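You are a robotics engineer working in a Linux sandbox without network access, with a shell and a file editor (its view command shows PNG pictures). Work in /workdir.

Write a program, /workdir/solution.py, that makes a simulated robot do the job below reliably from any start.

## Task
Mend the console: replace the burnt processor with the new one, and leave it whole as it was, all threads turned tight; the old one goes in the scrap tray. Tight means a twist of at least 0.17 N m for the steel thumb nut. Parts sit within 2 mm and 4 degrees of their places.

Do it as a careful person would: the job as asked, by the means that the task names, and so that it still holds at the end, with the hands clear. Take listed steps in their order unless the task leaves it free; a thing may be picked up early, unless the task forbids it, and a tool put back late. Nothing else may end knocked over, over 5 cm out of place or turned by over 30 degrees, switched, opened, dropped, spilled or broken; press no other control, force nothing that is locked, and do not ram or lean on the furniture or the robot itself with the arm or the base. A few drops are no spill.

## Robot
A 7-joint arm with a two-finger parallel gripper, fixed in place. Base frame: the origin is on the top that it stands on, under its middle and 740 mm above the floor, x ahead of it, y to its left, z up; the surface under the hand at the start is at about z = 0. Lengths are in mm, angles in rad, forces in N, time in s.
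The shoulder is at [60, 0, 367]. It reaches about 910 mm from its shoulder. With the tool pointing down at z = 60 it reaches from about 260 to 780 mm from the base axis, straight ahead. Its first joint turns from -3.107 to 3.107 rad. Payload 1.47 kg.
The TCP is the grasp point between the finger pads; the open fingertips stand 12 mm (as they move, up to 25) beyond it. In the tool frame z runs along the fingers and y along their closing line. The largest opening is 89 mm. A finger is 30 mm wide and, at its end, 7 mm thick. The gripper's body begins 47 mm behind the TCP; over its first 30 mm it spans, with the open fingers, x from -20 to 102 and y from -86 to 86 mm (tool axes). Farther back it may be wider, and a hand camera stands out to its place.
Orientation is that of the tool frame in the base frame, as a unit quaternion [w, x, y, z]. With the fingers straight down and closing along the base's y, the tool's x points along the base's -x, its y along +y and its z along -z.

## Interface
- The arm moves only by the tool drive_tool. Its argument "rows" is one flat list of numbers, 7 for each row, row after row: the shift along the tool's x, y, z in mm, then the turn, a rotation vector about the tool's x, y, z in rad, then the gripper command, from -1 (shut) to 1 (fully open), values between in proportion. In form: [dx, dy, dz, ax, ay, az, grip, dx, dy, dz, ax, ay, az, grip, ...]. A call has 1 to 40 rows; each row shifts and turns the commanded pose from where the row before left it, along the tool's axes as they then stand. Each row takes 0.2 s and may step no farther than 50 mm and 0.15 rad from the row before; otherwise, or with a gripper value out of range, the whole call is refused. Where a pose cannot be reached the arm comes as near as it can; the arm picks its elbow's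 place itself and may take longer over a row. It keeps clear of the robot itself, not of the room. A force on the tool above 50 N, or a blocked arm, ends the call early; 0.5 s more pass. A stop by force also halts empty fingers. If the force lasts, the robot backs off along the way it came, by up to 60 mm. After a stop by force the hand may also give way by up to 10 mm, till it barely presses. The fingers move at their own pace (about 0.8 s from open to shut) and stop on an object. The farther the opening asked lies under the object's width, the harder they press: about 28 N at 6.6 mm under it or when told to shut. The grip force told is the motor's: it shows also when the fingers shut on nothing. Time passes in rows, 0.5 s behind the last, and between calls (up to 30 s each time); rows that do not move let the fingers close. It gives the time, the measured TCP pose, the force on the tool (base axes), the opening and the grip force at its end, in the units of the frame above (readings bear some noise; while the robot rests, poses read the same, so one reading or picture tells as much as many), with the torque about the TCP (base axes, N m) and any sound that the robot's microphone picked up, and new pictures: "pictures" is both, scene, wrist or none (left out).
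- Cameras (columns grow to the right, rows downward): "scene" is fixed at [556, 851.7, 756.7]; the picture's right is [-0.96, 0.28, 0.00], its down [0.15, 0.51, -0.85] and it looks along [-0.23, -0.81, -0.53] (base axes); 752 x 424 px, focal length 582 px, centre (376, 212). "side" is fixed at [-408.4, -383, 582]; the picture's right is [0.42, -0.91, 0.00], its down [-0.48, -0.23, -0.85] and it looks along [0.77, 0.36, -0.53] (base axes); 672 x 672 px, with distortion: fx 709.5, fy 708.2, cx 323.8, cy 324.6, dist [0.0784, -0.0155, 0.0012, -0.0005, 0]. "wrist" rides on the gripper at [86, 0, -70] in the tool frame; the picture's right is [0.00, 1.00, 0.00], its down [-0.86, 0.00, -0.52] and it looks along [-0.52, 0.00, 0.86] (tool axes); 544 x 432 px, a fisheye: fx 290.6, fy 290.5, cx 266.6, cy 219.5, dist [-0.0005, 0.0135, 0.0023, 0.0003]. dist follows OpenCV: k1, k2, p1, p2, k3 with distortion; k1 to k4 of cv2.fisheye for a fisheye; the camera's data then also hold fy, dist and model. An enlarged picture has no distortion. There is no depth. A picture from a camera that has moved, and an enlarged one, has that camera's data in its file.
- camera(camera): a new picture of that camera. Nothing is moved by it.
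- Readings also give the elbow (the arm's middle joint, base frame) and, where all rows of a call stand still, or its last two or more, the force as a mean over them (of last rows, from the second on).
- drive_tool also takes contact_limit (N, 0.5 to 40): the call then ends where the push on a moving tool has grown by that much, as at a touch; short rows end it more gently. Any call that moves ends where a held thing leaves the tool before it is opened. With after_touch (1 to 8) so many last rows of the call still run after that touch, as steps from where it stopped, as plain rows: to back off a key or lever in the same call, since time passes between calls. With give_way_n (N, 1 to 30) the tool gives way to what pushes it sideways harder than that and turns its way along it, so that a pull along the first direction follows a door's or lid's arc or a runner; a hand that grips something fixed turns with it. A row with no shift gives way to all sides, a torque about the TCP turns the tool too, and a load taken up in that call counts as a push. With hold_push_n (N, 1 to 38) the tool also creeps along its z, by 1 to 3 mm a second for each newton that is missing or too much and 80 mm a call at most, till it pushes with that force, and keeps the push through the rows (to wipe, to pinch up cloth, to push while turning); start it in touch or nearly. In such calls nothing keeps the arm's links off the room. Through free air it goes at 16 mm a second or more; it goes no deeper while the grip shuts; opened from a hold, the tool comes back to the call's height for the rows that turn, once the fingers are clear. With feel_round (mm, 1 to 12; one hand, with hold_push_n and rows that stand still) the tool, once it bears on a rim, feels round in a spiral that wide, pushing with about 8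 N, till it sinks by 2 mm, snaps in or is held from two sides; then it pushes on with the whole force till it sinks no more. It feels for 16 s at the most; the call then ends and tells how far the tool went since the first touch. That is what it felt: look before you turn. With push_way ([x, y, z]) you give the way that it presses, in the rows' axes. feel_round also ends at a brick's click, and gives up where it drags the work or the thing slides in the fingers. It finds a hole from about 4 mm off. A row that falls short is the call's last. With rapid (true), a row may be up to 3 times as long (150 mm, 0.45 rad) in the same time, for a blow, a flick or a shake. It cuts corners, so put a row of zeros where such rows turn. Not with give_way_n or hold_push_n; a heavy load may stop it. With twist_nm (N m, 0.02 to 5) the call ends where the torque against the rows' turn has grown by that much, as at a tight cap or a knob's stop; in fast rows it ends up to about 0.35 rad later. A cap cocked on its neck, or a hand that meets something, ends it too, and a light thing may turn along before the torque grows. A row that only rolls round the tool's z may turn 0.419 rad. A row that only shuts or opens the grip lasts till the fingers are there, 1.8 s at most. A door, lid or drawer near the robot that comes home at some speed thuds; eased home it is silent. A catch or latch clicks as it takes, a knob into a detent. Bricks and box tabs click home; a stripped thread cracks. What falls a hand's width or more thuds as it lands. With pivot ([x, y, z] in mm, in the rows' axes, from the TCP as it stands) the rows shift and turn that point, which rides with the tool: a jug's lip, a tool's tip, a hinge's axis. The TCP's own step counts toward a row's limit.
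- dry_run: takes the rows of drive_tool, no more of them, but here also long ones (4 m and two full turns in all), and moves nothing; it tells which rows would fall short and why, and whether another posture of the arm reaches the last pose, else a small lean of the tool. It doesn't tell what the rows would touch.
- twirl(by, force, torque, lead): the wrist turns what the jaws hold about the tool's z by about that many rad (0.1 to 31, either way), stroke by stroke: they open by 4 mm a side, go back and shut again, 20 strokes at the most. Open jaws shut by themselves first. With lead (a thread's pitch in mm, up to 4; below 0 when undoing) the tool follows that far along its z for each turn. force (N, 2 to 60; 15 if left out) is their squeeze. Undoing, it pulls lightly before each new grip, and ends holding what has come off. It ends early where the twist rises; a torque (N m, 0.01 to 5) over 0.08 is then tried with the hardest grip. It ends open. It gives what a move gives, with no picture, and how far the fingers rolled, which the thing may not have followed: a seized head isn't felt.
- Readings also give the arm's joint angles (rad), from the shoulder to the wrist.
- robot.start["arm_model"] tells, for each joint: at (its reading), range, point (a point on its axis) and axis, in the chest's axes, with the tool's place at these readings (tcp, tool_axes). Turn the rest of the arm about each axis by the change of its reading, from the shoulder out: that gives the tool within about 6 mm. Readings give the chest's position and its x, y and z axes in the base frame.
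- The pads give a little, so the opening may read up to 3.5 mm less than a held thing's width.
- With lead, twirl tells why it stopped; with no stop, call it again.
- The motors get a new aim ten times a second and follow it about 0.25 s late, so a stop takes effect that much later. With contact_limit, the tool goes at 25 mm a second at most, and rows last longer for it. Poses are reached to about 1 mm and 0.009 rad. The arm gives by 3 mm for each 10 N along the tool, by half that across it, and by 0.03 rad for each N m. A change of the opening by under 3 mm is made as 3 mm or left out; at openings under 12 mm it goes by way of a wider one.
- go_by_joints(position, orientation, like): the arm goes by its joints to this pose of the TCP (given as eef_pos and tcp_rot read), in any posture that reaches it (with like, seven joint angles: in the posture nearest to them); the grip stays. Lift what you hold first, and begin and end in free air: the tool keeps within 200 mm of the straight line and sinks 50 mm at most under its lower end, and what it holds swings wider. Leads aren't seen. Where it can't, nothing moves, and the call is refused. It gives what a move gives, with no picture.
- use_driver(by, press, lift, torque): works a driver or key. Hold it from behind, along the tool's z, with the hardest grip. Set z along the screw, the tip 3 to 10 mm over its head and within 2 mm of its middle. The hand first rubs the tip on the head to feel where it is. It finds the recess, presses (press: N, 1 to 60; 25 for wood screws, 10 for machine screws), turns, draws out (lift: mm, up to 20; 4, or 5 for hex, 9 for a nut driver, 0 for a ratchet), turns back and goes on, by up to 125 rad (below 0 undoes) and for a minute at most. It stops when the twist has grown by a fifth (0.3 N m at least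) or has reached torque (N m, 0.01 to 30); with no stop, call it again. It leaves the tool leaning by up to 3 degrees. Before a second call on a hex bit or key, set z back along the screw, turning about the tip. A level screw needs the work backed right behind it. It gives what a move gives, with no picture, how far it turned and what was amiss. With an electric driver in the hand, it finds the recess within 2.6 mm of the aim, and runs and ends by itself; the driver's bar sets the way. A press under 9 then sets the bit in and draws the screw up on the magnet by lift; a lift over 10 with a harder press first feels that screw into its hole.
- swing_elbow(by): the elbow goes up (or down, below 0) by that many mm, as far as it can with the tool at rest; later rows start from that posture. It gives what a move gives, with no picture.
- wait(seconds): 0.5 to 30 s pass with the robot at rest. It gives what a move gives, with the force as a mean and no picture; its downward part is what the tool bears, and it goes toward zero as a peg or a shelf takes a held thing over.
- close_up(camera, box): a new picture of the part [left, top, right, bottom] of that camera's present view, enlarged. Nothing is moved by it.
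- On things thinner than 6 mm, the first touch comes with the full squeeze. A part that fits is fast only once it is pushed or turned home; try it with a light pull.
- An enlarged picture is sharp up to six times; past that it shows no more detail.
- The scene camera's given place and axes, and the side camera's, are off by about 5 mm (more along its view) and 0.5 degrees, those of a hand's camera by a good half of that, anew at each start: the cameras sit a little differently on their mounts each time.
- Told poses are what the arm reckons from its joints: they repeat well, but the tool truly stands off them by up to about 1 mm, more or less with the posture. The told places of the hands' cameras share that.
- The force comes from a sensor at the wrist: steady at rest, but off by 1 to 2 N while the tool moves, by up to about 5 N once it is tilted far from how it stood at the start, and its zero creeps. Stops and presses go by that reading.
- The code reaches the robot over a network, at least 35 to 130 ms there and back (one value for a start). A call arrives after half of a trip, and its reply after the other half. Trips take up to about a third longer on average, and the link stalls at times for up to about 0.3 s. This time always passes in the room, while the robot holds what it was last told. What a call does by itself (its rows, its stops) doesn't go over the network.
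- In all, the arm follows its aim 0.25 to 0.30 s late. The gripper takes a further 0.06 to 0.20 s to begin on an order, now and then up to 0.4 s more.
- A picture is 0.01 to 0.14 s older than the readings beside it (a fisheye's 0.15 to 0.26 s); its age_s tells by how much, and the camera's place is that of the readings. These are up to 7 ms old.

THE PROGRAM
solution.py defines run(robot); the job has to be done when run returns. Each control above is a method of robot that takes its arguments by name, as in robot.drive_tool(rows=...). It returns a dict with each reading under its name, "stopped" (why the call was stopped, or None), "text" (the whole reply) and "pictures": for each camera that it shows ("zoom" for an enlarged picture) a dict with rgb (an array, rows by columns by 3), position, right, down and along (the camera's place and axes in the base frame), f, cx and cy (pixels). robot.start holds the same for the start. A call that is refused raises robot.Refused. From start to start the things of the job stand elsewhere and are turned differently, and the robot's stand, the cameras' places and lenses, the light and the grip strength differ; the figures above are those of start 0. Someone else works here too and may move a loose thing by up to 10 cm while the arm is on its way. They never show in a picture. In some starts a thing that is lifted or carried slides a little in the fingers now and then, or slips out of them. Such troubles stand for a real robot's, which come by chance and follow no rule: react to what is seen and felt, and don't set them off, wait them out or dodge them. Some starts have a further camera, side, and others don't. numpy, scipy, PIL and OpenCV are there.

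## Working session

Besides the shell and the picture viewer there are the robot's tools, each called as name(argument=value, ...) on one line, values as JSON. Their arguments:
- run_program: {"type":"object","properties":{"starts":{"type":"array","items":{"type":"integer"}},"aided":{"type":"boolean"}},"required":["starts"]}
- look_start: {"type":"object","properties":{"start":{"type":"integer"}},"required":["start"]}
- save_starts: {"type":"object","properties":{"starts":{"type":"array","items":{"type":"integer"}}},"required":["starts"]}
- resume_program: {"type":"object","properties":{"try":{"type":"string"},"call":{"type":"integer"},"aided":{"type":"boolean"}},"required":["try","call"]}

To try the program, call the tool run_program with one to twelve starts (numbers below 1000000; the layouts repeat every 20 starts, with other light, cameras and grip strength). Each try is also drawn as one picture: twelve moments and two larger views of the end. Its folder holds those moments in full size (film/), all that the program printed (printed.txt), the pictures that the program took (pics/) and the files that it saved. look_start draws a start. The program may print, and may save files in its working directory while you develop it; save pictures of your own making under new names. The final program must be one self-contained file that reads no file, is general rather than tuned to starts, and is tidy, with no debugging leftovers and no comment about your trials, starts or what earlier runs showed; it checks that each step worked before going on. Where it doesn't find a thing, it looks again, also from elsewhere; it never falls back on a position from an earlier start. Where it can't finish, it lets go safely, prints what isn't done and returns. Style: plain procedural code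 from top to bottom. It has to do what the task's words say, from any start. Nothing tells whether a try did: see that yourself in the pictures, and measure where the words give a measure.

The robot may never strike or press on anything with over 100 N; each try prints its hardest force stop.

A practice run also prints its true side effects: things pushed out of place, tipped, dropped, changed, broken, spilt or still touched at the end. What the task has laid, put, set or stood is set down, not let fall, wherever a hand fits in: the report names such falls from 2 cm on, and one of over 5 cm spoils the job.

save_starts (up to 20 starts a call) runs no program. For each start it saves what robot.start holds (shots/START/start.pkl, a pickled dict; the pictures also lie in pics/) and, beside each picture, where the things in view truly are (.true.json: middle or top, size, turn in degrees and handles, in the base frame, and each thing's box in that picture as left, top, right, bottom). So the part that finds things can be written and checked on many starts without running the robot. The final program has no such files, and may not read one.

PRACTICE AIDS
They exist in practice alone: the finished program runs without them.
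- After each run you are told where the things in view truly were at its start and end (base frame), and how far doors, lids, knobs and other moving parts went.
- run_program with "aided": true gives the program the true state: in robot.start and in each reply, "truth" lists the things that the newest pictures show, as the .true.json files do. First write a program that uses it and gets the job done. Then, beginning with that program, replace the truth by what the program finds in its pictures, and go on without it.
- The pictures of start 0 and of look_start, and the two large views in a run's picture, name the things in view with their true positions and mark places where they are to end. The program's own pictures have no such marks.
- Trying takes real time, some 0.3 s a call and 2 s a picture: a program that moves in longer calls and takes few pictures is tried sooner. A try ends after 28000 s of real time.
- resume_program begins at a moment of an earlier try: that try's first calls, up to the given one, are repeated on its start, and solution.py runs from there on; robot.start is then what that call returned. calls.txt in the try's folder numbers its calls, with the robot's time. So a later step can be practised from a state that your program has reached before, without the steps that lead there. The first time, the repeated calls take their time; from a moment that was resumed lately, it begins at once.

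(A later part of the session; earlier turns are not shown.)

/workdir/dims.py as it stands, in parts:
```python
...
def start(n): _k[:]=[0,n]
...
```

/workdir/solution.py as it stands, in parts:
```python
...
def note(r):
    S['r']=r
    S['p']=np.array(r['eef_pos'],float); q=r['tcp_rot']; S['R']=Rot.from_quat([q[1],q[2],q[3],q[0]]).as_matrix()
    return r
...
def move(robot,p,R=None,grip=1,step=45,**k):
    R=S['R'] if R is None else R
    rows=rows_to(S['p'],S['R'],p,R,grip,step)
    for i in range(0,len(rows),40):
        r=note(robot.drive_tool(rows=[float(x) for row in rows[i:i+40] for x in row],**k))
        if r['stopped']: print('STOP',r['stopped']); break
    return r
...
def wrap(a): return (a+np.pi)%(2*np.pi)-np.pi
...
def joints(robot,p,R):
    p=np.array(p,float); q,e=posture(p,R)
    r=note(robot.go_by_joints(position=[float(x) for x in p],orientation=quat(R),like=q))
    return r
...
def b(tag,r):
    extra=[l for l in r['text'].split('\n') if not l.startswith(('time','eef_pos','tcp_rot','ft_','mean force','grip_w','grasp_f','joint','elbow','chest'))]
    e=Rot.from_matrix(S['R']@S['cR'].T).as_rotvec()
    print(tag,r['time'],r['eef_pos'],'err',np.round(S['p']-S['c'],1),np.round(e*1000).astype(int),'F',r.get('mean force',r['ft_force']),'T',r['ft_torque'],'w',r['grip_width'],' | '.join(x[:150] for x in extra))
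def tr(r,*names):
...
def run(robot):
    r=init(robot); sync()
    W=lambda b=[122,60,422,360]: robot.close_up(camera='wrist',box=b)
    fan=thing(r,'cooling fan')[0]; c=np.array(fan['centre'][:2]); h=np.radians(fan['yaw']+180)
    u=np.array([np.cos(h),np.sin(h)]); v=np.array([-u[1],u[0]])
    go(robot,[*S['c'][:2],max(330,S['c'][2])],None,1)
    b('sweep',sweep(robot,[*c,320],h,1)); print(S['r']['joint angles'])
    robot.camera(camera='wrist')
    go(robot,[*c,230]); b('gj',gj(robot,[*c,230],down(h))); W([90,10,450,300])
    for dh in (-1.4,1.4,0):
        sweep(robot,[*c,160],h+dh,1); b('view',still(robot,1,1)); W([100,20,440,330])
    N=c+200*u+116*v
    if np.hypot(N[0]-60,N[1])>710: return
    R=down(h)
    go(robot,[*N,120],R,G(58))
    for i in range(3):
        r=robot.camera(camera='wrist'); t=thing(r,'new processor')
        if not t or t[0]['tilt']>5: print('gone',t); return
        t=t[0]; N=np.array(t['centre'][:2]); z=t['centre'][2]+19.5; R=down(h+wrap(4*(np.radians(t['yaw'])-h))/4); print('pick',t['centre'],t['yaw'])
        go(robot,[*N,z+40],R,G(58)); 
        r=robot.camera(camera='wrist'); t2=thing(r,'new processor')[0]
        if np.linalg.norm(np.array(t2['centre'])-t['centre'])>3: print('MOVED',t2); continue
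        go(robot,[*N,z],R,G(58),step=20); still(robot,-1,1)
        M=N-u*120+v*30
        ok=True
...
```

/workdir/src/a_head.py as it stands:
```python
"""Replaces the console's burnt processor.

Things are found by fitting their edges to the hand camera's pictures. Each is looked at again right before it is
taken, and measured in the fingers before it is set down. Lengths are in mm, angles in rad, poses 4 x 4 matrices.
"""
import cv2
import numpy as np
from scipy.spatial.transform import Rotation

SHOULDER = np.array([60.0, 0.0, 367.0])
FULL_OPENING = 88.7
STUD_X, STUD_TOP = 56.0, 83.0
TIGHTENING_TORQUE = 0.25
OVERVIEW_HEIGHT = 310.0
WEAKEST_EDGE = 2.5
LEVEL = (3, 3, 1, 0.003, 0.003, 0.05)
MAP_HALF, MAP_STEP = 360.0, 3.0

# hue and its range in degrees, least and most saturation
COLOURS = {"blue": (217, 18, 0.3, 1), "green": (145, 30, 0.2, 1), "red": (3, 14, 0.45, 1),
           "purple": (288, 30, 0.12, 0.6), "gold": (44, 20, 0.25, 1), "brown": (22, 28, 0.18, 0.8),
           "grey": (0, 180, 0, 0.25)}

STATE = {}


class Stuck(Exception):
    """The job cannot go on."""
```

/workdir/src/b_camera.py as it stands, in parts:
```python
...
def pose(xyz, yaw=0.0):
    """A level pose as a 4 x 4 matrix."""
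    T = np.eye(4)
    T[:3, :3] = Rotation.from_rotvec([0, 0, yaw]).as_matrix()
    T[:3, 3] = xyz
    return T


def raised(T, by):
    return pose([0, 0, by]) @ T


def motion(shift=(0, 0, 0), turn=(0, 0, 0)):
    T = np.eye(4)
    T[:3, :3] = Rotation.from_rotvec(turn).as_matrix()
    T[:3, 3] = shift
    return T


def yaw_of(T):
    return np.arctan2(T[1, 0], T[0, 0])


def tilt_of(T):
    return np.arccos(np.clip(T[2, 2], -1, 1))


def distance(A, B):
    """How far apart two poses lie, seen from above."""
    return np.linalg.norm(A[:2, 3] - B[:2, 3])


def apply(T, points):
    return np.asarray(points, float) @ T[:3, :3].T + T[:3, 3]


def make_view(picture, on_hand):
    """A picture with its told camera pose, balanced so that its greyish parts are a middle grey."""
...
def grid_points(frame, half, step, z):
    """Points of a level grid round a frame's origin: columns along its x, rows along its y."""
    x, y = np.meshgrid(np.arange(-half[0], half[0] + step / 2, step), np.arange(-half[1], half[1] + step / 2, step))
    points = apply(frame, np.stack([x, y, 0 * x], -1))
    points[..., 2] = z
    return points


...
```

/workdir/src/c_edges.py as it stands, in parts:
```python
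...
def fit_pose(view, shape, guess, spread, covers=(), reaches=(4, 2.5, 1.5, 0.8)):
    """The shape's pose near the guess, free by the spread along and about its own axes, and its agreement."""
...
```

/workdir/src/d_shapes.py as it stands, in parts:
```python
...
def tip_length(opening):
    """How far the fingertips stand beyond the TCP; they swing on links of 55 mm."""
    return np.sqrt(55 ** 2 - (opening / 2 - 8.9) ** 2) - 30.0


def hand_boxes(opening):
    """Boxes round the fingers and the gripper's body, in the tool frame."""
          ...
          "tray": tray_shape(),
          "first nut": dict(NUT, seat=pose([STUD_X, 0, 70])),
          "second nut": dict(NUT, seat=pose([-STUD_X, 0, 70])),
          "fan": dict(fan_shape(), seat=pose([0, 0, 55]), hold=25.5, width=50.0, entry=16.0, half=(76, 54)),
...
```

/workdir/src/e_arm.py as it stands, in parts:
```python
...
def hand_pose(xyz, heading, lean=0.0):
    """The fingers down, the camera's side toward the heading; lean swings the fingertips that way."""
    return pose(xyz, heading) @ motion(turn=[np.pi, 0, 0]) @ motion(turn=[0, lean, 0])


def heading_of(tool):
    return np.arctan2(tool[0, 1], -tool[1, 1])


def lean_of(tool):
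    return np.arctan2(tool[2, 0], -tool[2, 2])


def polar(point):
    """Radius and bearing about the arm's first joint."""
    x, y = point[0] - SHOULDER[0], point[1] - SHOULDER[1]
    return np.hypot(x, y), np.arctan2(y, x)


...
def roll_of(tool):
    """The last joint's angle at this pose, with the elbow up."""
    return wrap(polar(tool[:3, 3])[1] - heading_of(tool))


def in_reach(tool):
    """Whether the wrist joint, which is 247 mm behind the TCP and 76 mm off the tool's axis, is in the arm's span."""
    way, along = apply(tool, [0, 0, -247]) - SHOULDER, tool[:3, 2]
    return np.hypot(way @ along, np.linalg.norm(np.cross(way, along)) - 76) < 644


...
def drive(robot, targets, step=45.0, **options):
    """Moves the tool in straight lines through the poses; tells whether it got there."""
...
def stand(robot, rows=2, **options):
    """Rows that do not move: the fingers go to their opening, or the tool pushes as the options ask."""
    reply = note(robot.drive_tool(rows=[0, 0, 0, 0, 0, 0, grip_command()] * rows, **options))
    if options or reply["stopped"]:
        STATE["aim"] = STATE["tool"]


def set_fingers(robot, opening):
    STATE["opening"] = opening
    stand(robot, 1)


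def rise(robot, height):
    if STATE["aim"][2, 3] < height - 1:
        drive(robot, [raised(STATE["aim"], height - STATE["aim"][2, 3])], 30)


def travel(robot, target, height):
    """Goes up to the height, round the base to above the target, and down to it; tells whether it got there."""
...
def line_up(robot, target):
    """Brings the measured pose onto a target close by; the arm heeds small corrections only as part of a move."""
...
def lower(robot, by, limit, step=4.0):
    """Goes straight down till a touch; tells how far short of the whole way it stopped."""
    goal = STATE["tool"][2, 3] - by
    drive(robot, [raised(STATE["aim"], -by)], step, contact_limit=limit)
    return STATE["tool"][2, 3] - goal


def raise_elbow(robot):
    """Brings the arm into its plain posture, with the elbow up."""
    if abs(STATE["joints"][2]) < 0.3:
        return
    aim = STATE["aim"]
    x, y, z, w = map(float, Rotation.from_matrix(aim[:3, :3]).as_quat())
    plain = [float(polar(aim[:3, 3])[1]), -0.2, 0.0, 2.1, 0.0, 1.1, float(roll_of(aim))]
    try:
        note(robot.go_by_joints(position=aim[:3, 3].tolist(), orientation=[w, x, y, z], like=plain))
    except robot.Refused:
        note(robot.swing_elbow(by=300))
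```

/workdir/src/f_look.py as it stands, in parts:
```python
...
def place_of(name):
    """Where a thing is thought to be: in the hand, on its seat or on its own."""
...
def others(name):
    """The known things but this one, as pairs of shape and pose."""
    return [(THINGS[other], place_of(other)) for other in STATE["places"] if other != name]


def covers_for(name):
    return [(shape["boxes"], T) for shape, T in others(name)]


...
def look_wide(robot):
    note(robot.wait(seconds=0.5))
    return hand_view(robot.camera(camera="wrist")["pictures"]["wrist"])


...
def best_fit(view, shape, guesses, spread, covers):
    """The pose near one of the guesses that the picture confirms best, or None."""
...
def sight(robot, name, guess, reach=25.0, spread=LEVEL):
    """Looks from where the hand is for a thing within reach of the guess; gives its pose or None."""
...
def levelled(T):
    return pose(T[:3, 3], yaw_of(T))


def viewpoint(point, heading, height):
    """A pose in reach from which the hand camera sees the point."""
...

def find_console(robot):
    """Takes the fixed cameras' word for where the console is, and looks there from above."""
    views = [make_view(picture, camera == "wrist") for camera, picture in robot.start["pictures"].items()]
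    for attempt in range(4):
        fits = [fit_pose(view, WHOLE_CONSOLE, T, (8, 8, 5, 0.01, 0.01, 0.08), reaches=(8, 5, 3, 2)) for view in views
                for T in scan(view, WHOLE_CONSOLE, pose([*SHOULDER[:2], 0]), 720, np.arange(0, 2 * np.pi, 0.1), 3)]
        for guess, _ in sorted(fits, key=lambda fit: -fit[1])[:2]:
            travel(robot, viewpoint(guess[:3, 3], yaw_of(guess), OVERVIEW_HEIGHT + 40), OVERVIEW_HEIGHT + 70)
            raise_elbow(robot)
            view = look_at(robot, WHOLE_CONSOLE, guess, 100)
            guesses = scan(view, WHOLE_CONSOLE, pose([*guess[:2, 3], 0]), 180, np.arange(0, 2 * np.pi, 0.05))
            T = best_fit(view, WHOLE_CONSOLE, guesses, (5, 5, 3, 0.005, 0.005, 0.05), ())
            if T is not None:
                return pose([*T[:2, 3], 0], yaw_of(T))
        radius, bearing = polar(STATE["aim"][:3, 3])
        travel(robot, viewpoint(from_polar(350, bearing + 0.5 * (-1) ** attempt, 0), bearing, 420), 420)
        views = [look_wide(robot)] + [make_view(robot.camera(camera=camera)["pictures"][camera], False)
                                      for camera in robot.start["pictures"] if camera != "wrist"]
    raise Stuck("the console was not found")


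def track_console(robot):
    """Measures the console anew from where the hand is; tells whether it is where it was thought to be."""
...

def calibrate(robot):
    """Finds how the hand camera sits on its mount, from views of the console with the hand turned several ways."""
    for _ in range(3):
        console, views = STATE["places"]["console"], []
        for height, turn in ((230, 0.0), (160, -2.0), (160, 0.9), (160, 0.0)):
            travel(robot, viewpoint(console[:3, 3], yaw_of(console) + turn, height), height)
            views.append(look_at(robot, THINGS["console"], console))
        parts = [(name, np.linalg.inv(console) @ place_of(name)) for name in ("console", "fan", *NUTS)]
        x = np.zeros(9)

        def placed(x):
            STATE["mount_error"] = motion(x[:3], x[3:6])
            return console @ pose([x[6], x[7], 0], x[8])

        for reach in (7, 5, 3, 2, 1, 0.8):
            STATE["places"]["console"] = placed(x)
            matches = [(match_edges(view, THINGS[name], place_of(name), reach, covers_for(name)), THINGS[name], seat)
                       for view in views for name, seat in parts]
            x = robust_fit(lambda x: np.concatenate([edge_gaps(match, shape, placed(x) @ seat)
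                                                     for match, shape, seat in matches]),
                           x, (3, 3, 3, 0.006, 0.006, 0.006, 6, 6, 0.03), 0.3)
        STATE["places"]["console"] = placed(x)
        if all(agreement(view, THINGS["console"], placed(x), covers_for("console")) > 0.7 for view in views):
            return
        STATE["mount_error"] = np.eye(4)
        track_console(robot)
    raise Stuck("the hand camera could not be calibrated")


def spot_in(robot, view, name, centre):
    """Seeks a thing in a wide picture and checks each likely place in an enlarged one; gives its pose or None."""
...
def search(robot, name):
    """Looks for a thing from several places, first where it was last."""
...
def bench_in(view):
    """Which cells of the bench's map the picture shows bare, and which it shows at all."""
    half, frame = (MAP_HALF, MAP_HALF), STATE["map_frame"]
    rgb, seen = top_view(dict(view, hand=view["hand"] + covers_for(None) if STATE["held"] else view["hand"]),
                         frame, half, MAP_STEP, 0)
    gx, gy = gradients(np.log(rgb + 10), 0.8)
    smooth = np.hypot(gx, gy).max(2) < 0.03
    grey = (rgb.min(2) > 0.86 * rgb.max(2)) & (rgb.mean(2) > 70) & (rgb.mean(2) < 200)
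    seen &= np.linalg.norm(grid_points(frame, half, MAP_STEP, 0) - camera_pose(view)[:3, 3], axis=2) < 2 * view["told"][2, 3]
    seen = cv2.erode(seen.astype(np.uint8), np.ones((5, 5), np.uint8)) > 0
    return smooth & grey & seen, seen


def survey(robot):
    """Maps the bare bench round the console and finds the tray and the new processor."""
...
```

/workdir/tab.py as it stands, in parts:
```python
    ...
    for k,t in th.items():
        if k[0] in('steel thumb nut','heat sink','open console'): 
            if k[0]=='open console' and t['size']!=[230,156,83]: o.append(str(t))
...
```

```bash
cd /workdir && cat > src/g_handle.py <<'E'
# ---------------------------------------------------------------- taking and putting

def offset_from_seat(name, T):
    """How far a part at T is off its seat: sideways, upward, and in angle."""
    shape = THINGS[name]
    off = np.linalg.inv(place_of("console") @ shape["seat"]) @ T
    turn = wrap(yaw_of(off), 2 * np.pi if shape["keyed"] else shape["period"]) if shape["period"] else 0.0
    return np.linalg.norm(off[:2, 3]), off[2, 3], max(abs(turn), tilt_of(off))


def sight_on_seat(robot, name):
    """Looks for a part on its seat, or a little over it; gives its pose or None."""
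    shape = THINGS[name]
    seat = place_of("console") @ shape["seat"]
    view = look_at(robot, shape, seat)
    spread = (0.2, 0.2, 3, 0.005, 0.005, 0.005) if name in NUTS else (1, 1, 2, 0.02, 0.02, 0.02)
    T = best_fit(view, shape, [raised(seat, up) for up in (0, 3, 6)], spread, covers_for(name))
    return T if T is not None and offset_from_seat(name, T)[0] < 3 else None


def locate(robot, name):
    """Goes over a thing and measures where it is now, wherever it has got to."""
    for _ in range(6):
        guess = place_of(name)
        heading = heading_of(grasps(name, guess)[0]) if "hold" in THINGS[name] else yaw_of(place_of("console"))
        travel(robot, viewpoint(guess[:3, 3], heading, TRAVEL_HEIGHT), TRAVEL_HEIGHT)
        if name in STATE["seated"]:
            if not track_console(robot):
                continue
            T = sight_on_seat(robot, name)
            if T is not None:
                return T
            STATE["seated"].remove(name)
            STATE["places"][name] = guess
        T = sight(robot, name, guess, 25, (3, 3, 2, 0.01, 0.01, 0.05))
        if T is None:
            T = spot_in(robot, look_wide(robot), name, guess[:3, 3])
        STATE["places"][name] = search(robot, name) if T is None else T
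        if T is not None and distance(T, guess) < 20:
            return T
    raise Stuck(f"the {name} could not be located")


def crowded(tool, opening, name):
    """Whether the hand, coming down to this pose, would meet a known thing other than the named one."""
    boxes = np.vstack([hand_boxes(opening), [[30, 104, -30, 30, -120, -47], [-40, 36, -86, 86, -120, -47]]])
    points = np.vstack([apply(T, shape["edges"][:, :3]) for shape, T in others(name)])
    local = apply(np.linalg.inv(tool), np.vstack([points - [0, 0, down] for down in (0, 15, 30)]))[:, None]
    return ((local > boxes[:, 0::2] - 1) & (local < boxes[:, 1::2] + 1)).all(2).any()


def seat_pose(name, in_hand):
    """The tool's pose when a part, held in this way, is on its seat."""
    shape, console = THINGS[name], place_of("console")
    seat = console @ shape["seat"]
    if name in NUTS:
        tool = hand_pose(seat[:3, 3], yaw_of(console))
        return pose(-tool[:3, :3] @ in_hand[:3, 3]) @ tool
    tool = seat @ np.linalg.inv(in_hand)
    if not shape["keyed"] and abs(roll_of(tool)) > 2.2:
        tool = seat @ pose([0, 0, 0], np.pi) @ np.linalg.inv(in_hand)
    return tool


def suits_seat(name, in_hand):
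    """Whether a part held in this way can go onto its seat with the hand upright and the fingers clear of the studs."""
    tool = seat_pose(name, in_hand)
    return -in_hand[2, 2] > np.cos(0.15) and abs(wrap(heading_of(tool) - yaw_of(place_of("console")), np.pi)) < 0.3


def grasps(name, T):
    """The tool poses in which the hand may take a part at T, the best first."""
    shape, options = THINGS[name], []
    tip = tip_length(shape["width"])
    for turn in np.arange(0, 2 * np.pi - 0.01, shape["period"] or np.pi / 6):
        heading = (yaw_of(T) if shape["period"] else yaw_of(place_of("console"))) + turn
        for lean in (0, 0.25, 0.4, 0.5, 0.6, 0.7, 0.85):
            over = shape["hold"] + 15 * np.sin(lean) - tip * (1 - np.cos(lean))
            tool = hand_pose([*T[:2, 3], max(T[2, 3], 0.4) + over], heading, lean)
            if in_reach(tool):
                break
        in_hand = np.linalg.inv(tool) @ T
        roll = max(abs(roll_of(tool)), abs(roll_of(seat_pose(name, in_hand))) if suits_seat(name, in_hand) else 2.8)
        cost = roll + 0.1 * abs(wrap(turn)) + 3 * lean + 5 * (abs(roll_of(tool)) > 2.7) + 20 * (not in_reach(tool))
        options.append((cost + 10 * crowded(tool, shape["width"] + GAP, name), tool))
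    return [tool for _, tool in sorted(options, key=lambda option: option[0])]


def reach_for(robot, name):
    """Brings the open fingers down round a part; gives the part's pose."""
    blocked = 0
    while blocked < 4:
        STATE["opening"] = THINGS[name]["width"] + (GAP if blocked < 2 else GAP / 2)
        T = locate(robot, name)
        options = grasps(name, T)
        tool = options[0] if name in STATE["seated"] else options[blocked % 2]
        travel(robot, raised(tool, TRAVEL_HEIGHT - tool[2, 3]), TRAVEL_HEIGHT)
        if drive(robot, [raised(tool, 20)], 5, contact_limit=5):
            line_up(robot, raised(tool, 20))
            if lower(robot, STATE["tool"][2, 3] - tool[2, 3], 4) < 1.5:
                return T
        blocked += 1
        rise(robot, TRAVEL_HEIGHT)
    raise Stuck(f"the fingers could not get round the {name}")


def holding():
    """Whether the part is still in the fingers; if it is not, it is noted as lying below them."""
    name = STATE["held"]
    if name is not None and abs(STATE["width"] - THINGS[name]["width"]) > 5:
        T = place_of(name)
        STATE["places"][name], STATE["held"] = pose([*T[:2, 3], 0], yaw_of(T)), None
    return STATE["held"] is not None


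def measure_held(robot):
    """Measures how the part sits in the fingers; tells whether it is there."""
    if not holding():
        return False
    name = STATE["held"]
    shape = THINGS[name]
    view, guess = look_at(robot, shape, place_of(name)), place_of(name)
    tilt = 0.01 if name in NUTS else 0.05
    spread = (3, 3, 3, tilt, tilt, 0.02)
    T, share = fit_pose(view, shape, guess, spread)
    if share < 0.8:
        slid = [STATE["tool"] @ motion([x, 0, z]) @ STATE["in_hand"] for x in (-4, 0, 4) for z in (-3, 2, 7)]
        T = best_fit(view, dict(shape, keyed=False), [T, *slid], spread, ())
    if T is not None:
        STATE["in_hand"] = np.linalg.inv(STATE["tool"]) @ T
    return holding()


def lift(robot, name, T):
    """Raises the gripped part, which was at T, clear of everything; tells whether it came along."""
    STATE["seated"].discard(name)
    STATE["places"][name], STATE["held"], STATE["in_hand"] = T, name, np.linalg.inv(STATE["tool"]) @ T
    measure_held(robot)
    for limit in (6, 10, 15):
        if not holding() or lower(robot, STATE["tool"][2, 3] - TRAVEL_HEIGHT, limit, 5) > -2:
            break
    if holding() and STATE["tool"][2, 3] > TRAVEL_HEIGHT - 3:
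        return True
    let_go(robot, THINGS[name]["width"])
    STATE["places"][name] = T
    if offset_from_seat(name, T)[0] < 3:
        STATE["seated"].add(name)
    return False


def pick(robot, name):
    T = reach_for(robot, name)
    set_fingers(robot, 0)
    return lift(robot, name, T)


def let_go(robot, width):
    if STATE["held"] is not None:
        STATE["places"][STATE["held"]] = place_of(STATE["held"])
    STATE["held"] = None
    set_fingers(robot, width + 10)
    lower(robot, STATE["tool"][2, 3] - TRAVEL_HEIGHT, 6, 5)


def carry_over(robot, tool):
    """Carries the held part to above a tool pose; tells whether it got there with the part."""
    return travel(robot, raised(tool, TRAVEL_HEIGHT - tool[2, 3]), TRAVEL_HEIGHT) & holding()


def set_down(robot, T):
    """Lowers the held part to T until it bears, and lets it go; tells whether it did."""
    if not measure_held(robot):
        return False
    tool = T @ np.linalg.inv(STATE["in_hand"])
    if carry_over(robot, tool) and drive(robot, [raised(tool, 12)], 5, contact_limit=4):
        if lower(robot, 16, 3, 2) < 4 + 10 and holding():
            let_go(robot, THINGS[STATE["held"]]["width"])
            return True
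    holding()
    rise(robot, TRAVEL_HEIGHT)
    return False


def cells_near(points, radius):
    """The cells of the bench's map within the radius of the points' hull."""
    cells = np.round((apply(np.linalg.inv(STATE["map_frame"]), points)[:, :2] + MAP_HALF) / MAP_STEP).astype(np.int32)
    mask = cv2.fillConvexPoly(np.zeros(STATE["bench"].shape, np.uint8), cv2.convexHull(cells), 1)
    return cv2.distanceTransform(1 - mask, cv2.DIST_L2, 3) * MAP_STEP <= radius


def free_place(name, shunned):
    """The nearest free place on the bench for the held part, or None."""
    shape, frame = THINGS[name], STATE["map_frame"]
    free = STATE["bench"].copy()
    for other, T in others(name):
        free &= ~cells_near(apply(T, other["edges"][:, :3]), 6)
    room = np.ones([2 * int(half / MAP_STEP) + 1 for half in shape["half"][::-1]], np.uint8)
    free = cv2.erode(free.astype(np.uint8), room, borderValue=0)
    spots = grid_points(frame, (MAP_HALF, MAP_HALF), MAP_STEP, 0)[::3, ::3][free[::3, ::3] > 0]
    lean = lean_of(STATE["aim"])
    for spot in sorted(spots, key=lambda spot: np.linalg.norm(spot - frame[:3, 3])):
        T = pose(spot, yaw_of(frame))
        if not 270 + 300 * lean < polar(spot)[0] < 680 or any(distance(T, bad) < 45 for bad in shunned):
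            continue
        turns = [T @ pose([0, 0, 0], turn) for turn in np.arange(0, 2 * np.pi - 0.01, shape["period"] or np.pi / 12)]
        for T in sorted(turns, key=lambda T: abs(wrap(heading_of(T @ np.linalg.inv(STATE["in_hand"])) - yaw_of(frame)))):
            tool = T @ np.linalg.inv(STATE["in_hand"])
            if name == "new processor" and abs(roll_of(hand_pose(spot, yaw_of(T)))) > 2.2:
                continue
            if abs(roll_of(tool)) < 2.4 and not crowded(tool, shape["width"] + 2 * GAP, name):
                return T
    return None


def park(robot, name):
    """Sets the held part down on a bare place of the bench; tells whether it did."""
    shunned = []
    while holding() and len(shunned) < 8:
        T = free_place(name, shunned)
        if T is None:
            break
        shunned.append(T)
        if carry_over(robot, T @ np.linalg.inv(STATE["in_hand"])):
            bare, seen = bench_in(look_wide(robot))
            taken = cells_near(apply(T, THINGS[name]["edges"][:, :3]), 12) & seen & ~bare
            if taken.sum() < 8 and set_down(robot, T):
                return True
    if holding():
        raise Stuck(f"there was no free place for the {name}")
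    return False


def put_in_tray(robot, name):
    """Sets the held part down in the middle of the tray; tells whether it did."""
    for attempt in range(4):
        tray = levelled(locate(robot, "tray"))
        turns = [pose([*tray[:2, 3], 4], yaw_of(tray) + k * np.pi / 2) for k in range(4)]
        tools = [T @ np.linalg.inv(STATE["in_hand"]) for T in turns]
        costs = [abs(roll_of(tool) + 0.5) + 10 * crowded(tool, 54, name) for tool in tools]
        if not holding() or set_down(robot, turns[np.argsort(costs)[attempt % 2]]):
            return attempt
    raise Stuck(f"the {name} could not be set down in the tray")


def put_on_seat(robot, name):
    """Fits the held part onto its studs or into its socket, and lets it go there; tells whether it did."""
    shape = THINGS[name]
    rest = 7.0 if name in NUTS else 1.5
    for _ in range(5):
        if not carry_over(robot, seat_pose(name, STATE["in_hand"])) or not track_console(robot) or not measure_held(robot):
            if not holding():
                return False
            continue
        if not suits_seat(name, STATE["in_hand"]):
            break
        if drive(robot, [raised(seat_pose(name, STATE["in_hand"]), shape["entry"] + 6)], 5, contact_limit=4):
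            if track_console(robot) and measure_held(robot):
                line_up(robot, raised(seat_pose(name, STATE["in_hand"]), shape["entry"] + 3))
                for feel in (2, 4, 0):
                    lower(robot, offset_from_seat(name, place_of(name))[1] + 3, 4, 2)
                    if not holding() or offset_from_seat(name, place_of(name))[1] < rest or not feel:
                        break
                    stand(robot, 4, hold_push_n=8, feel_round=feel)
                if holding() and offset_from_seat(name, place_of(name))[1] < rest:
                    if shape["keyed"]:
                        stand(robot, 8, hold_push_n=15)
                    let_go(robot, shape["width"])
                    return True
        if not holding():
            let_go(robot, shape["width"])
            return False
        lower(robot, STATE["tool"][2, 3] - TRAVEL_HEIGHT, 10, 5)
    park(robot, name)
    return False

E
cat > src/h_job.py <<'E'
# ---------------------------------------------------------------- the steps of the job

def twirl(robot, by, torque):
    """Turns the nut between the fingers along its thread; gives the reply's text."""
    reply = note(robot.twirl(by=by, lead=0.8 * np.sign(by), force=25, torque=torque))
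    STATE["aim"], STATE["opening"] = STATE["tool"], STATE["width"]
    return reply["text"]


def unscrew(robot, name):
    """Turns a nut off its stud and lifts it; tells whether it is in the hand."""
    for _ in range(8):
        T = reach_for(robot, name)
        if name not in STATE["seated"]:
            set_fingers(robot, 0)
            return lift(robot, name, T)
        in_hand = np.linalg.inv(STATE["tool"]) @ T
        if "come off" in twirl(robot, -31, 0.6):
            set_fingers(robot, 0)
            return lift(robot, name, STATE["tool"] @ in_hand)
    raise Stuck(f"the {name} did not come off")


def on_bench(T):
    return abs(T[2, 3]) < 3 and tilt_of(T) < 0.1


def take_off(robot, name):
    """Takes a part off the console and leaves it on the bench."""
    for _ in range(6):
        if unscrew(robot, name) if name in NUTS and name in STATE["seated"] else pick(robot, name):
            park(robot, name)
        if name not in STATE["seated"] and on_bench(locate(robot, name)):
            return
    raise Stuck(f"the {name} could not be taken off")


def in_tray(T):
    off = np.linalg.inv(levelled(place_of("tray"))) @ T
    return np.abs(off[:2, 3]).max() < 24 and T[2, 3] < 9


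def scrap(robot, name):
    """Brings a part into the scrap tray, unless it lies there."""
    for _ in range(6):
        if name not in STATE["seated"]:
            locate(robot, "tray")
            if in_tray(locate(robot, name)):
                return
        if pick(robot, name):
            put_in_tray(robot, name)
    raise Stuck(f"the {name} did not get into the tray")


def sits_right(robot, name):
    """Looks whether a part is on its seat; a nut may still be high on its thread."""
    STATE["seated"].add(name)
    T = locate(robot, name)
    aside, over, turn = offset_from_seat(name, T)
    if aside < 1.8 and over < (8 if name in NUTS else 1.8) and turn < 0.06:
        STATE["seated"].add(name)
        return True
    STATE["seated"].discard(name)
    STATE["places"][name] = T
    return False


def put_on(robot, name):
    """Brings a part from where it lies onto its seat."""
    for _ in range(8):
        if pick(robot, name):
            if not suits_seat(name, STATE["in_hand"]):
                park(robot, name)
            elif put_on_seat(robot, name) and sits_right(robot, name):
                return
    raise Stuck(f"the {name} could not be fitted")


def tighten(robot, name):
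    """Turns a nut down until it is tight on the fan."""
    for _ in range(8):
        reach_for(robot, name)
        if name not in STATE["seated"]:
            let_go(robot, THINGS[name]["width"])
            put_on(robot, name)
        elif "rose to the torque" in twirl(robot, 31, TIGHTENING_TORQUE):
            if offset_from_seat(name, locate(robot, name))[1] < 1.5:
                return
    raise Stuck(f"the {name} did not get tight")


def screw_on(robot, name):
    put_on(robot, name)
    tighten(robot, name)


def get_ready(robot):
    """Finds the console and everything else that the job needs."""
    STATE["places"]["console"] = find_console(robot)
    STATE["seated"] = {"fan", "heat sink", "burnt processor", *NUTS}
    STATE["places"].update({name: place_of(name) for name in STATE["seated"]})
    calibrate(robot)
    survey(robot)


def withdraw(robot):
    """Sets down what is still held and takes the hand clear."""
    try:
        if holding():
            rise(robot, TRAVEL_HEIGHT)
            park(robot, STATE["held"])
    except Stuck:
        lower(robot, STATE["tool"][2, 3] - 20, 3)
        let_go(robot, STATE["width"])
    rise(robot, 250)


def run(robot):
    note(robot.start)
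    lens = make_view(robot.start["pictures"]["wrist"], True)
    STATE.update(aim=STATE["tool"], opening=FULL_OPENING, lens=lens, mount=np.linalg.inv(STATE["tool"]) @ lens["told"],
                 mount_error=np.eye(4), places={}, seated=set(), held=None)
    steps = [(take_off, "first nut"), (take_off, "second nut"), (take_off, "fan"), (take_off, "heat sink"),
             (scrap, "burnt processor"), (put_on, "new processor"), (put_on, "heat sink"), (put_on, "fan"),
             (screw_on, "first nut"), (screw_on, "second nut"), (tighten, "first nut"), (scrap, "burnt processor")]
    try:
        get_ready(robot)
        while steps:
            step, name = steps[0]
            step(robot, name)
            steps.pop(0)
        print("The console is mended, and the burnt processor is in the scrap tray.")
    except (Stuck, robot.Refused) as trouble:
        print(f"Stopped: {trouble}. Not done:", ", ".join(f"{step.__name__.replace('_', ' ')} {name}" for step, name in steps))
    withdraw(robot)
E
sed -i 's/^OVERVIEW_HEIGHT = 310.0/TRAVEL_HEIGHT, OVERVIEW_HEIGHT = 130.0, 310.0\nGAP = 14.0/' src/a_head.py
cat > dbg.py <<'E'


# ======== development logging (not part of the final program)
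import time as _time, traceback as _tb
_LOG = open("log.txt", "w"); _D = dict(depth=0, t=0.0, n=0, truth={})
def _f(x):
    if isinstance(x, np.ndarray) and x.shape == (4, 4):
        if x[2, 2] < -0.3: return f"H({x[0,3]:.1f},{x[1,3]:.1f},{x[2,3]:.1f} h{np.degrees(heading_of(x)):.1f} l{np.degrees(lean_of(x)):.1f})"
        return f"P({x[0,3]:.1f},{x[1,3]:.1f},{x[2,3]:.1f} y{np.degrees(yaw_of(x)):.1f} t{np.degrees(tilt_of(x)):.1f})"
    if isinstance(x, np.ndarray): return str(np.round(x, 1).tolist()) if x.size < 8 else "arr"
    if isinstance(x, (float, np.floating)): return f"{x:.2f}"
    if isinstance(x, dict): return ""
    if isinstance(x, (list, tuple)): return "[" + " ".join(_f(y) for y in x[:6]) + "]" if len(x) < 7 else f"[{len(x)}]"
    if isinstance(x, (str, int, bool, np.bool_)) or x is None: return str(x)[:40]
    return ""
def _log(s): _LOG.write(f"{_D['n']:4d} {_D['t']:6.1f} " + "." * _D["depth"] + s + "\n"); _LOG.flush()
def _wrap(name, head=False, extra=None):
    fn = globals()[name]
    def w(*a, **k):
        sig = " ".join(s for s in map(_f, a) if s)
        if head: _log(f"> {name} {sig}")
        _D["depth"] += 1
        try: r = fn(*a, **k)
        finally: _D["depth"] -= 1
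        _log(f"< {name} {sig} = {_f(r)} {extra(r, *a) if extra else ''}")
        return r
    globals()[name] = w
_TN = {"fan": "cooling fan", "first nut": "steel thumb nut", "second nut": "steel thumb nut", "console": "open console", "tray": "scrap tray"}
def _tr(name): return " ".join(f"T{t.get('centre', t.get('top'))}y{t['yaw']}t{t.get('tilt')}" for t in _D["truth"].get(_TN.get(name, name), []))
for _n in ("find_console", "survey", "take_off", "scrap", "put_on", "tighten", "pick", "unscrew", "park", "put_in_tray", "put_on_seat", "search", "withdraw"): _wrap(_n, True)
_wrap("calibrate", True, lambda r, *a: f"{np.round(STATE['mount_error'][:3,3],2)} {np.round(Rotation.from_matrix(STATE['mount_error'][:3,:3]).as_rotvec()*1000,1)} {_f(place_of('console'))} {_tr('fan')}")
for _n in ("locate", "sight_on_seat"): _wrap(_n, False, lambda r, robot, name: f"q{_D.get('q')} " + _tr(name))
_wrap("sight", False, lambda r, robot, name, *a: f"q{_D.get('q')}")
for _n in ("spot_in", "free_place", "sits_right", "lift", "set_down", "reach_for"): _wrap(_n)
_wrap("measure_held", False, lambda r, *a: f"{np.round(STATE['in_hand'][:3,3],2)} {np.round(Rotation.from_matrix(STATE['in_hand'][:3,:3]@np.diag([1,-1,-1])).as_rotvec()*1000)} w{STATE['width']} q{_D.get('q')}")
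_wrap("line_up", False, lambda r, robot, T: f"err {np.round(STATE['tool'][:3,3]-T[:3,3],2)} {np.round(Rotation.from_matrix(STATE['tool'][:3,:3]@T[:3,:3].T).as_rotvec()*1000)}")
_wrap("lower", False, lambda r, *a: f"{_f(STATE['tool'])} F{_D['F']} " + (_f(offset_from_seat(STATE['held'], place_of(STATE['held']))) if STATE['held'] else ""))
_ag, _lw = agreement, look_at
def agreement(*a):
    q = _ag(*a); _D["q"] = (_D.get("q") or [])[-5:] + [round(float(q), 2)]; return q
def look_at(*a, **k): _D["q"] = []; return _lw(*a, **k)
class _Robot:
    def __init__(s, r): s.r = r; s.start = r.start; s.Refused = r.Refused
    def __getattr__(s, name):
        def call(**k):
            _D["n"] += 1
            try: r = getattr(s.r, name)(**k)
            except s.Refused as e: _log(f"REFUSED {name} {e}"); raise
            _D["t"] = r.get("time", _D["t"]); _D["F"] = r.get("ft_force", _D.get("F"))
            if r.get("truth"):
                for t in r["truth"]: _D["truth"][t["name"]] = [u for u in r["truth"] if u["name"] == t["name"]]
            skip = ("time", "eef_pos", "tcp_rot", "ft_", "mean force", "grip_w", "grasp_f", "joint", "elbow", "chest", "stops so far", "taken", "picture")
            ex = [l.replace("the force on the tool changed by as much as was asked; the commanded pose now lies on the row's line as far as the tool got", "touch")[:230] for l in r["text"].split("\n") if l and not l.startswith(skip)]
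            if name in ("twirl", "go_by_joints", "swing_elbow", "dry_run") or (name == "drive_tool" and (ex or "hold_push_n" in k)):
                _log(f"! {name} {({a: b for a, b in k.items() if a in ('by', 'feel_round', 'hold_push_n', 'contact_limit')})} {r.get('eef_pos')} w{r.get('grip_width')} F{r.get('ft_force')} j{np.round(r.get('joint angles', [0]*7), 1)[[2,6]]} " + " | ".join(ex))
            return r
        return call
_run = run
def run(robot):
    try: _run(_Robot(robot))
    except Exception: _log(_tb.format_exc()); print(_tb.format_exc()[-600:])
    if "bench" in STATE: cv2.imwrite("bench.png", STATE["bench"].astype(np.uint8)[::-1] * 255)
    print("t", _D["t"], "calls", _D["n"])
E
cat > build.py <<'E'
import glob,sys
s='\n'.join(open(f).read().rstrip('\n')+'\n\n' for f in sorted(glob.glob('/workdir/src/*.py'))).rstrip('\n')+'\n'
if len(sys.argv)>1: s+=open('/workdir/dbg.py').read()
for f in sys.argv[2:]: s+=open(f).read()
open('/workdir/solution.py','w').write(s); compile(s,'solution.py','exec'); print(len(s.split('\n')),'lines')
E
cat > x_short.py <<'E'
def take_off(robot, name):
    r = robot.dry_run(rows=[0, 0, 50, 0, 0, 0, 1, 900, 0, 0, 0, 0, 0, 1]); _log(repr({k: v for k, v in r.items() if k != 'truth'}))
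    r = robot.dry_run(rows=[0, 0, 50, 0, 0, 0, 1]); _log(repr({k: v for k, v in r.items() if k != 'truth'}))
    raise Stuck("short")
E
python3 build.py debug x_short.py; python3 -m pyflakes solution.py 2>/dev/null | head
```

```text
1280 lines
```

run_program(starts=[0,5,6,8,9,18], aided=true)

```text
start 0: the program ran to its end; ended at 63 s after 36 calls; force stops 0; side effects: none; picture: runs/008_start0/film.png
truly, at the start (base frame, mm): new processor middle [380.0, 86.0, 15.0], turned -135.0 degrees; heat sink middle [321.0, -137.0, 47.0], turned -135.0 degrees; cooling fan middle [321.0, -137.0, 62.0], turned -135.0 degrees; steel thumb nut middle [361.0, -98.0, 76.0], turned -135.0 degrees; steel thumb nut middle [281.0, -177.0, 76.0], turned -135.0 degrees; scrap tray top [137.0, -309.0, 4.0], turned 47.0 degrees; leaflet middle [489.0, -317.0, 133.0], turned -133.0 degrees; open console middle [331.0, -147.0, 42.0], turned -135.0 degrees
truly, at the end (base frame, mm): new processor middle [380.0, 86.0, 15.0], turned -135.0 degrees; heat sink middle [321.0, -137.0, 47.0], turned -135.0 degrees; cooling fan middle [321.0, -137.0, 62.0], turned -135.0 degrees; steel thumb nut middle [361.0, -98.0, 76.0], turned -135.0 degrees; steel thumb nut middle [281.0, -177.0, 76.0], turned -135.0 degrees; scrap tray top [137.0, -309.0, 4.0], turned 47.0 degrees; open console middle [331.0, -147.0, 42.0], turned -135.0 degrees; red patch lead middle [549.0, 183.0, 3.0]; red plug middle [614.0, 94.0, 6.0], turned 45.0 degrees; red plug middle [639.0, 118.0, 6.0], turned 45.0 degrees; blue patch lead middle [598.0, 233.0, 3.0]; leaflet middle [489.0, -317.0, 133.0], turned -133.0 degrees
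Stopped: short. Not done: take off first nut, take off second nut, take off fan, take off heat sink, w burnt processor, w new processor, w heat sink, w fan, screw on first nut, screw on second nut, w first nut, w burnt processor
t 62.7 calls 36

start 5: the program ran to its end; ended at 63 s after 37 calls; force stops 0; side effects: none; picture: runs/008_start5/film.png
truly, at the start (base frame, mm): new processor middle [380.0, 86.0, 15.0], turned -135.0 degrees; heat sink middle [321.0, -137.0, 47.0], turned -135.0 degrees; cooling fan middle [321.0, -137.0, 62.0], turned -135.0 degrees; steel thumb nut middle [361.0, -98.0, 76.0], turned -135.0 degrees; steel thumb nut middle [281.0, -177.0, 76.0], turned -135.0 degrees; scrap tray top [137.0, -253.0, 4.0], turned 41.0 degrees; open console middle [331.0, -147.0, 42.0], turned -135.0 degrees; leaflet middle [508.0, -277.0, 133.0], turned -129.0 degrees; red plug middle [614.0, 94.0, 6.0], turned 45.0 degrees; red patch lead middle [549.0, 183.0, 3.0]; red plug middle [639.0, 118.0, 6.0], turned 45.0 degrees; blue plug middle [664.0, 143.0, 6.0], turned 45.0 degrees; blue patch lead middle [598.0, 233.0, 3.0]
truly, at the end (base frame, mm): new processor middle [380.0, 86.0, 15.0], turned -135.0 degrees; heat sink middle [321.0, -137.0, 47.0], turned -135.0 degrees; cooling fan middle [321.0, -137.0, 62.0], turned -135.0 degrees; steel thumb nut middle [361.0, -98.0, 76.0], turned -135.0 degrees; steel thumb nut middle [281.0, -177.0, 76.0], turned -135.0 degrees; scrap tray top [137.0, -253.0, 4.0], turned 41.0 degrees; open console middle [331.0, -147.0, 42.0], turned -135.0 degrees; red patch lead middle [549.0, 183.0, 3.0]; red plug middle [614.0, 94.0, 6.0], turned 45.0 degrees; leaflet middle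 [508.0, -277.0, 133.0], turned -129.0 degrees; red plug middle [639.0, 118.0, 6.0], turned 45.0 degrees; blue patch lead middle [598.0, 233.0, 3.0]
Stopped: short. Not done: take off first nut, take off second nut, take off fan, take off heat sink, w burnt processor, w new processor, w heat sink, w fan, screw on first nut, screw on second nut, w first nut, w burnt processor
t 62.7 calls 37

start 6: the program ran to its end; ended at 62 s after 34 calls; force stops 0; side effects: none; picture: runs/008_start6/film.png
truly, at the start (base frame, mm): new processor middle [734.0, 440.0, 15.0], turned -135.0 degrees; heat sink middle [675.0, 216.0, 47.0], turned -135.0 degrees; cooling fan middle [675.0, 216.0, 62.0], turned -135.0 degrees; steel thumb nut middle [714.0, 256.0, 76.0], turned -135.0 degrees; steel thumb nut middle [635.0, 177.0, 76.0], turned -135.0 degrees; scrap tray top [453.0, 108.0, 4.0], turned 49.0 degrees; sound card middle [418.0, -102.0, 37.0], turned -135.0 degrees; memory card middle [450.0, -70.0, 37.0], turned -135.0 degrees; processor card middle [387.0, -134.0, 37.0], turned -135.0 degrees; leaflet middle [401.0, -415.0, 133.0], turned -135.0 degrees; video card middle [302.0, -35.0, 37.0], turned -135.0 degrees; leaflet middle [773.0, 9.0, 133.0], turned -133.0 degrees; scrap tray middle [453.0, 108.0, 11.0], turned -131.0 degrees; guide comb middle [179.0, -179.0, 18.0], turned -135.0 degrees; guide comb middle [147.0, -147.0, 18.0], turned -135.0 degrees
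truly, at the end (base frame, mm): new processor middle [734.0, 440.0, 15.0], turned -135.0 degrees; heat sink middle [675.0, 216.0, 47.0], turned -135.0 degrees; cooling fan middle [675.0, 216.0, 62.0], turned -135.0 degrees; steel thumb nut middle [714.0, 256.0, 76.0], turned -135.0 degrees; steel thumb nut middle [635.0, 177.0, 76.0], turned -135.0 degrees; scrap tray top [453.0, 108.0, 4.0], turned 49.0 degrees; open console middle [685.0, 206.0, 42.0], turned -135.0 degrees; scrap tray middle [453.0, 108.0, 11.0], turned -131.0 degrees
Stopped: short. Not done: take off first nut, take off second nut, take off fan, take off heat sink, w burnt processor, w new processor, w heat sink, w fan, screw on first nut, screw on second nut, w first nut, w burnt processor
t 61.3 calls 34

start 8: the program ran to its end; ended at 65 s after 36 calls; force stops 0; side effects: none; picture: runs/008_start8/film.png
truly, at the start (base frame, mm): new processor middle [310.0, 86.0, 15.0], turned -135.0 degrees; heat sink middle [250.0, -137.0, 47.0], turned -135.0 degrees; cooling fan middle [250.0, -137.0, 62.0], turned -135.0 degrees; steel thumb nut middle [290.0, -98.0, 76.0], turned -135.0 degrees; steel thumb nut middle [211.0, -177.0, 76.0], turned -135.0 degrees; scrap tray top [99.0, -274.0, 4.0], turned 17.0 degrees; leaflet middle [445.0, -283.0, 133.0], turned -136.0 degrees; open console middle [260.0, -147.0, 42.0], turned -135.0 degrees
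truly, at the end (base frame, mm): new processor middle [310.0, 86.0, 15.0], turned -135.0 degrees; heat sink middle [250.0, -137.0, 47.0], turned -135.0 degrees; cooling fan middle [250.0, -137.0, 62.0], turned -135.0 degrees; steel thumb nut middle [290.0, -98.0, 76.0], turned -135.0 degrees; steel thumb nut middle [211.0, -177.0, 76.0], turned -135.0 degrees; scrap tray top [99.0, -274.0, 4.0], turned 17.0 degrees; red patch lead middle [479.0, 183.0, 3.0]; red plug middle [544.0, 94.0, 6.0], turned 45.0 degrees; open console middle [260.0, -147.0, 42.0], turned -135.0 degrees; red plug middle [568.0, 118.0, 6.0], turned 45.0 degrees; blue patch lead middle [528.0, 233.0, 3.0]; blue plug middle [593.0, 143.0, 6.0], turned 45.0 degrees; blue plug middle [617.0, 167.0, 6.0], turned 45.0 degrees; leaflet middle [445.0, -283.0, 133.0], turned -136.0 degrees
Stopped: short. Not done: take off first nut, take off second nut, take off fan, take off heat sink, w burnt processor, w new processor, w heat sink, w fan, screw on first nut, screw on second nut, w first nut, w burnt processor
t 64.4 calls 36

start 9: the program ran to its end; ended at 53 s after 30 calls; force stops 0; side effects: none; picture: runs/008_start9/film.png
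truly, at the start (base frame, mm): new processor middle [734.0, 440.0, 15.0], turned -135.0 degrees; heat sink middle [675.0, 216.0, 47.0], turned -135.0 degrees; cooling fan middle [675.0, 216.0, 62.0], turned -135.0 degrees; steel thumb nut middle [714.0, 256.0, 76.0], turned -135.0 degrees; steel thumb nut middle [635.0, 177.0, 76.0], turned -135.0 degrees; scrap tray top [465.0, 107.0, 4.0], turned 58.0 degrees; scrap tray middle [465.0, 107.0, 11.0], turned -122.0 degrees
truly, at the end (base frame, mm): new processor middle [734.0, 440.0, 15.0], turned -135.0 degrees; heat sink middle [675.0, 216.0, 47.0], turned -135.0 degrees; cooling fan middle [675.0, 216.0, 62.0], turned -135.0 degrees; steel thumb nut middle [714.0, 256.0, 76.0], turned -135.0 degrees; steel thumb nut middle [635.0, 177.0, 76.0], turned -135.0 degrees; scrap tray top [465.0, 107.0, 4.0], turned 58.0 degrees; open console middle [685.0, 206.0, 42.0], turned -135.0 degrees; scrap tray middle [465.0, 107.0, 11.0], turned -122.0 degrees
Stopped: short. Not done: take off first nut, take off second nut, take off fan, take off heat sink, w burnt processor, w new processor, w heat sink, w fan, screw on first nut, screw on second nut, w first nut, w burnt processor
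t 53.1 calls 30

start 18: the program ran to its end; ended at 69 s after 36 calls; force stops 0; side effects: none; picture: runs/008_start18/film.png
truly, at the start (base frame, mm): new processor middle [158.0, 280.0, 15.0], turned -90.0 degrees; heat sink middle [274.0, 80.0, 47.0], turned -90.0 degrees; cooling fan middle [274.0, 80.0, 62.0], turned -90.0 degrees; steel thumb nut middle [274.0, 136.0, 76.0], turned -90.0 degrees; steel thumb nut middle [274.0, 24.0, 76.0], turned -90.0 degrees; scrap tray top [318.0, -165.0, 4.0], turned 86.0 degrees; scrap tray middle [318.0, -165.0, 11.0], turned -94.0 degrees; memory card middle [318.0, -281.0, 37.0], turned -90.0 degrees; leaflet middle [524.0, 117.0, 133.0], turned -90.0 degrees; sound card middle [318.0, -326.0, 37.0], turned -90.0 degrees; processor card middle [318.0, -371.0, 37.0], turned -90.0 degrees; open console middle [288.0, 80.0, 42.0], turned -90.0 degrees; video card middle [188.0, -361.0, 37.0], turned -90.0 degrees
truly, at the end (base frame, mm): new processor middle [158.0, 280.0, 15.0], turned -90.0 degrees; heat sink middle [274.0, 80.0, 47.0], turned -90.0 degrees; cooling fan middle [274.0, 80.0, 62.0], turned -90.0 degrees; steel thumb nut middle [274.0, 136.0, 76.0], turned -90.0 degrees; steel thumb nut middle [274.0, 24.0, 76.0], turned -90.0 degrees; scrap tray top [318.0, -165.0, 4.0], turned 86.0 degrees; red patch lead middle [209.0, 468.0, 3.0]; open console middle [288.0, 80.0, 42.0], turned -90.0 degrees; red plug middle [318.0, 451.0, 6.0], turned 90.0 degrees; blue patch lead middle [208.0, 538.0, 3.0]; red plug middle [318.0, 485.0, 6.0], turned 90.0 degrees; blue plug middle [318.0, 521.0, 6.0], turned 90.0 degrees
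Stopped: short. Not done: take off first nut, take off second nut, take off fan, take off heat sink, w burnt processor, w new processor, w heat sink, w fan, screw on first nut, screw on second nut, w first nut, w burnt processor
t 68.6 calls 36
```

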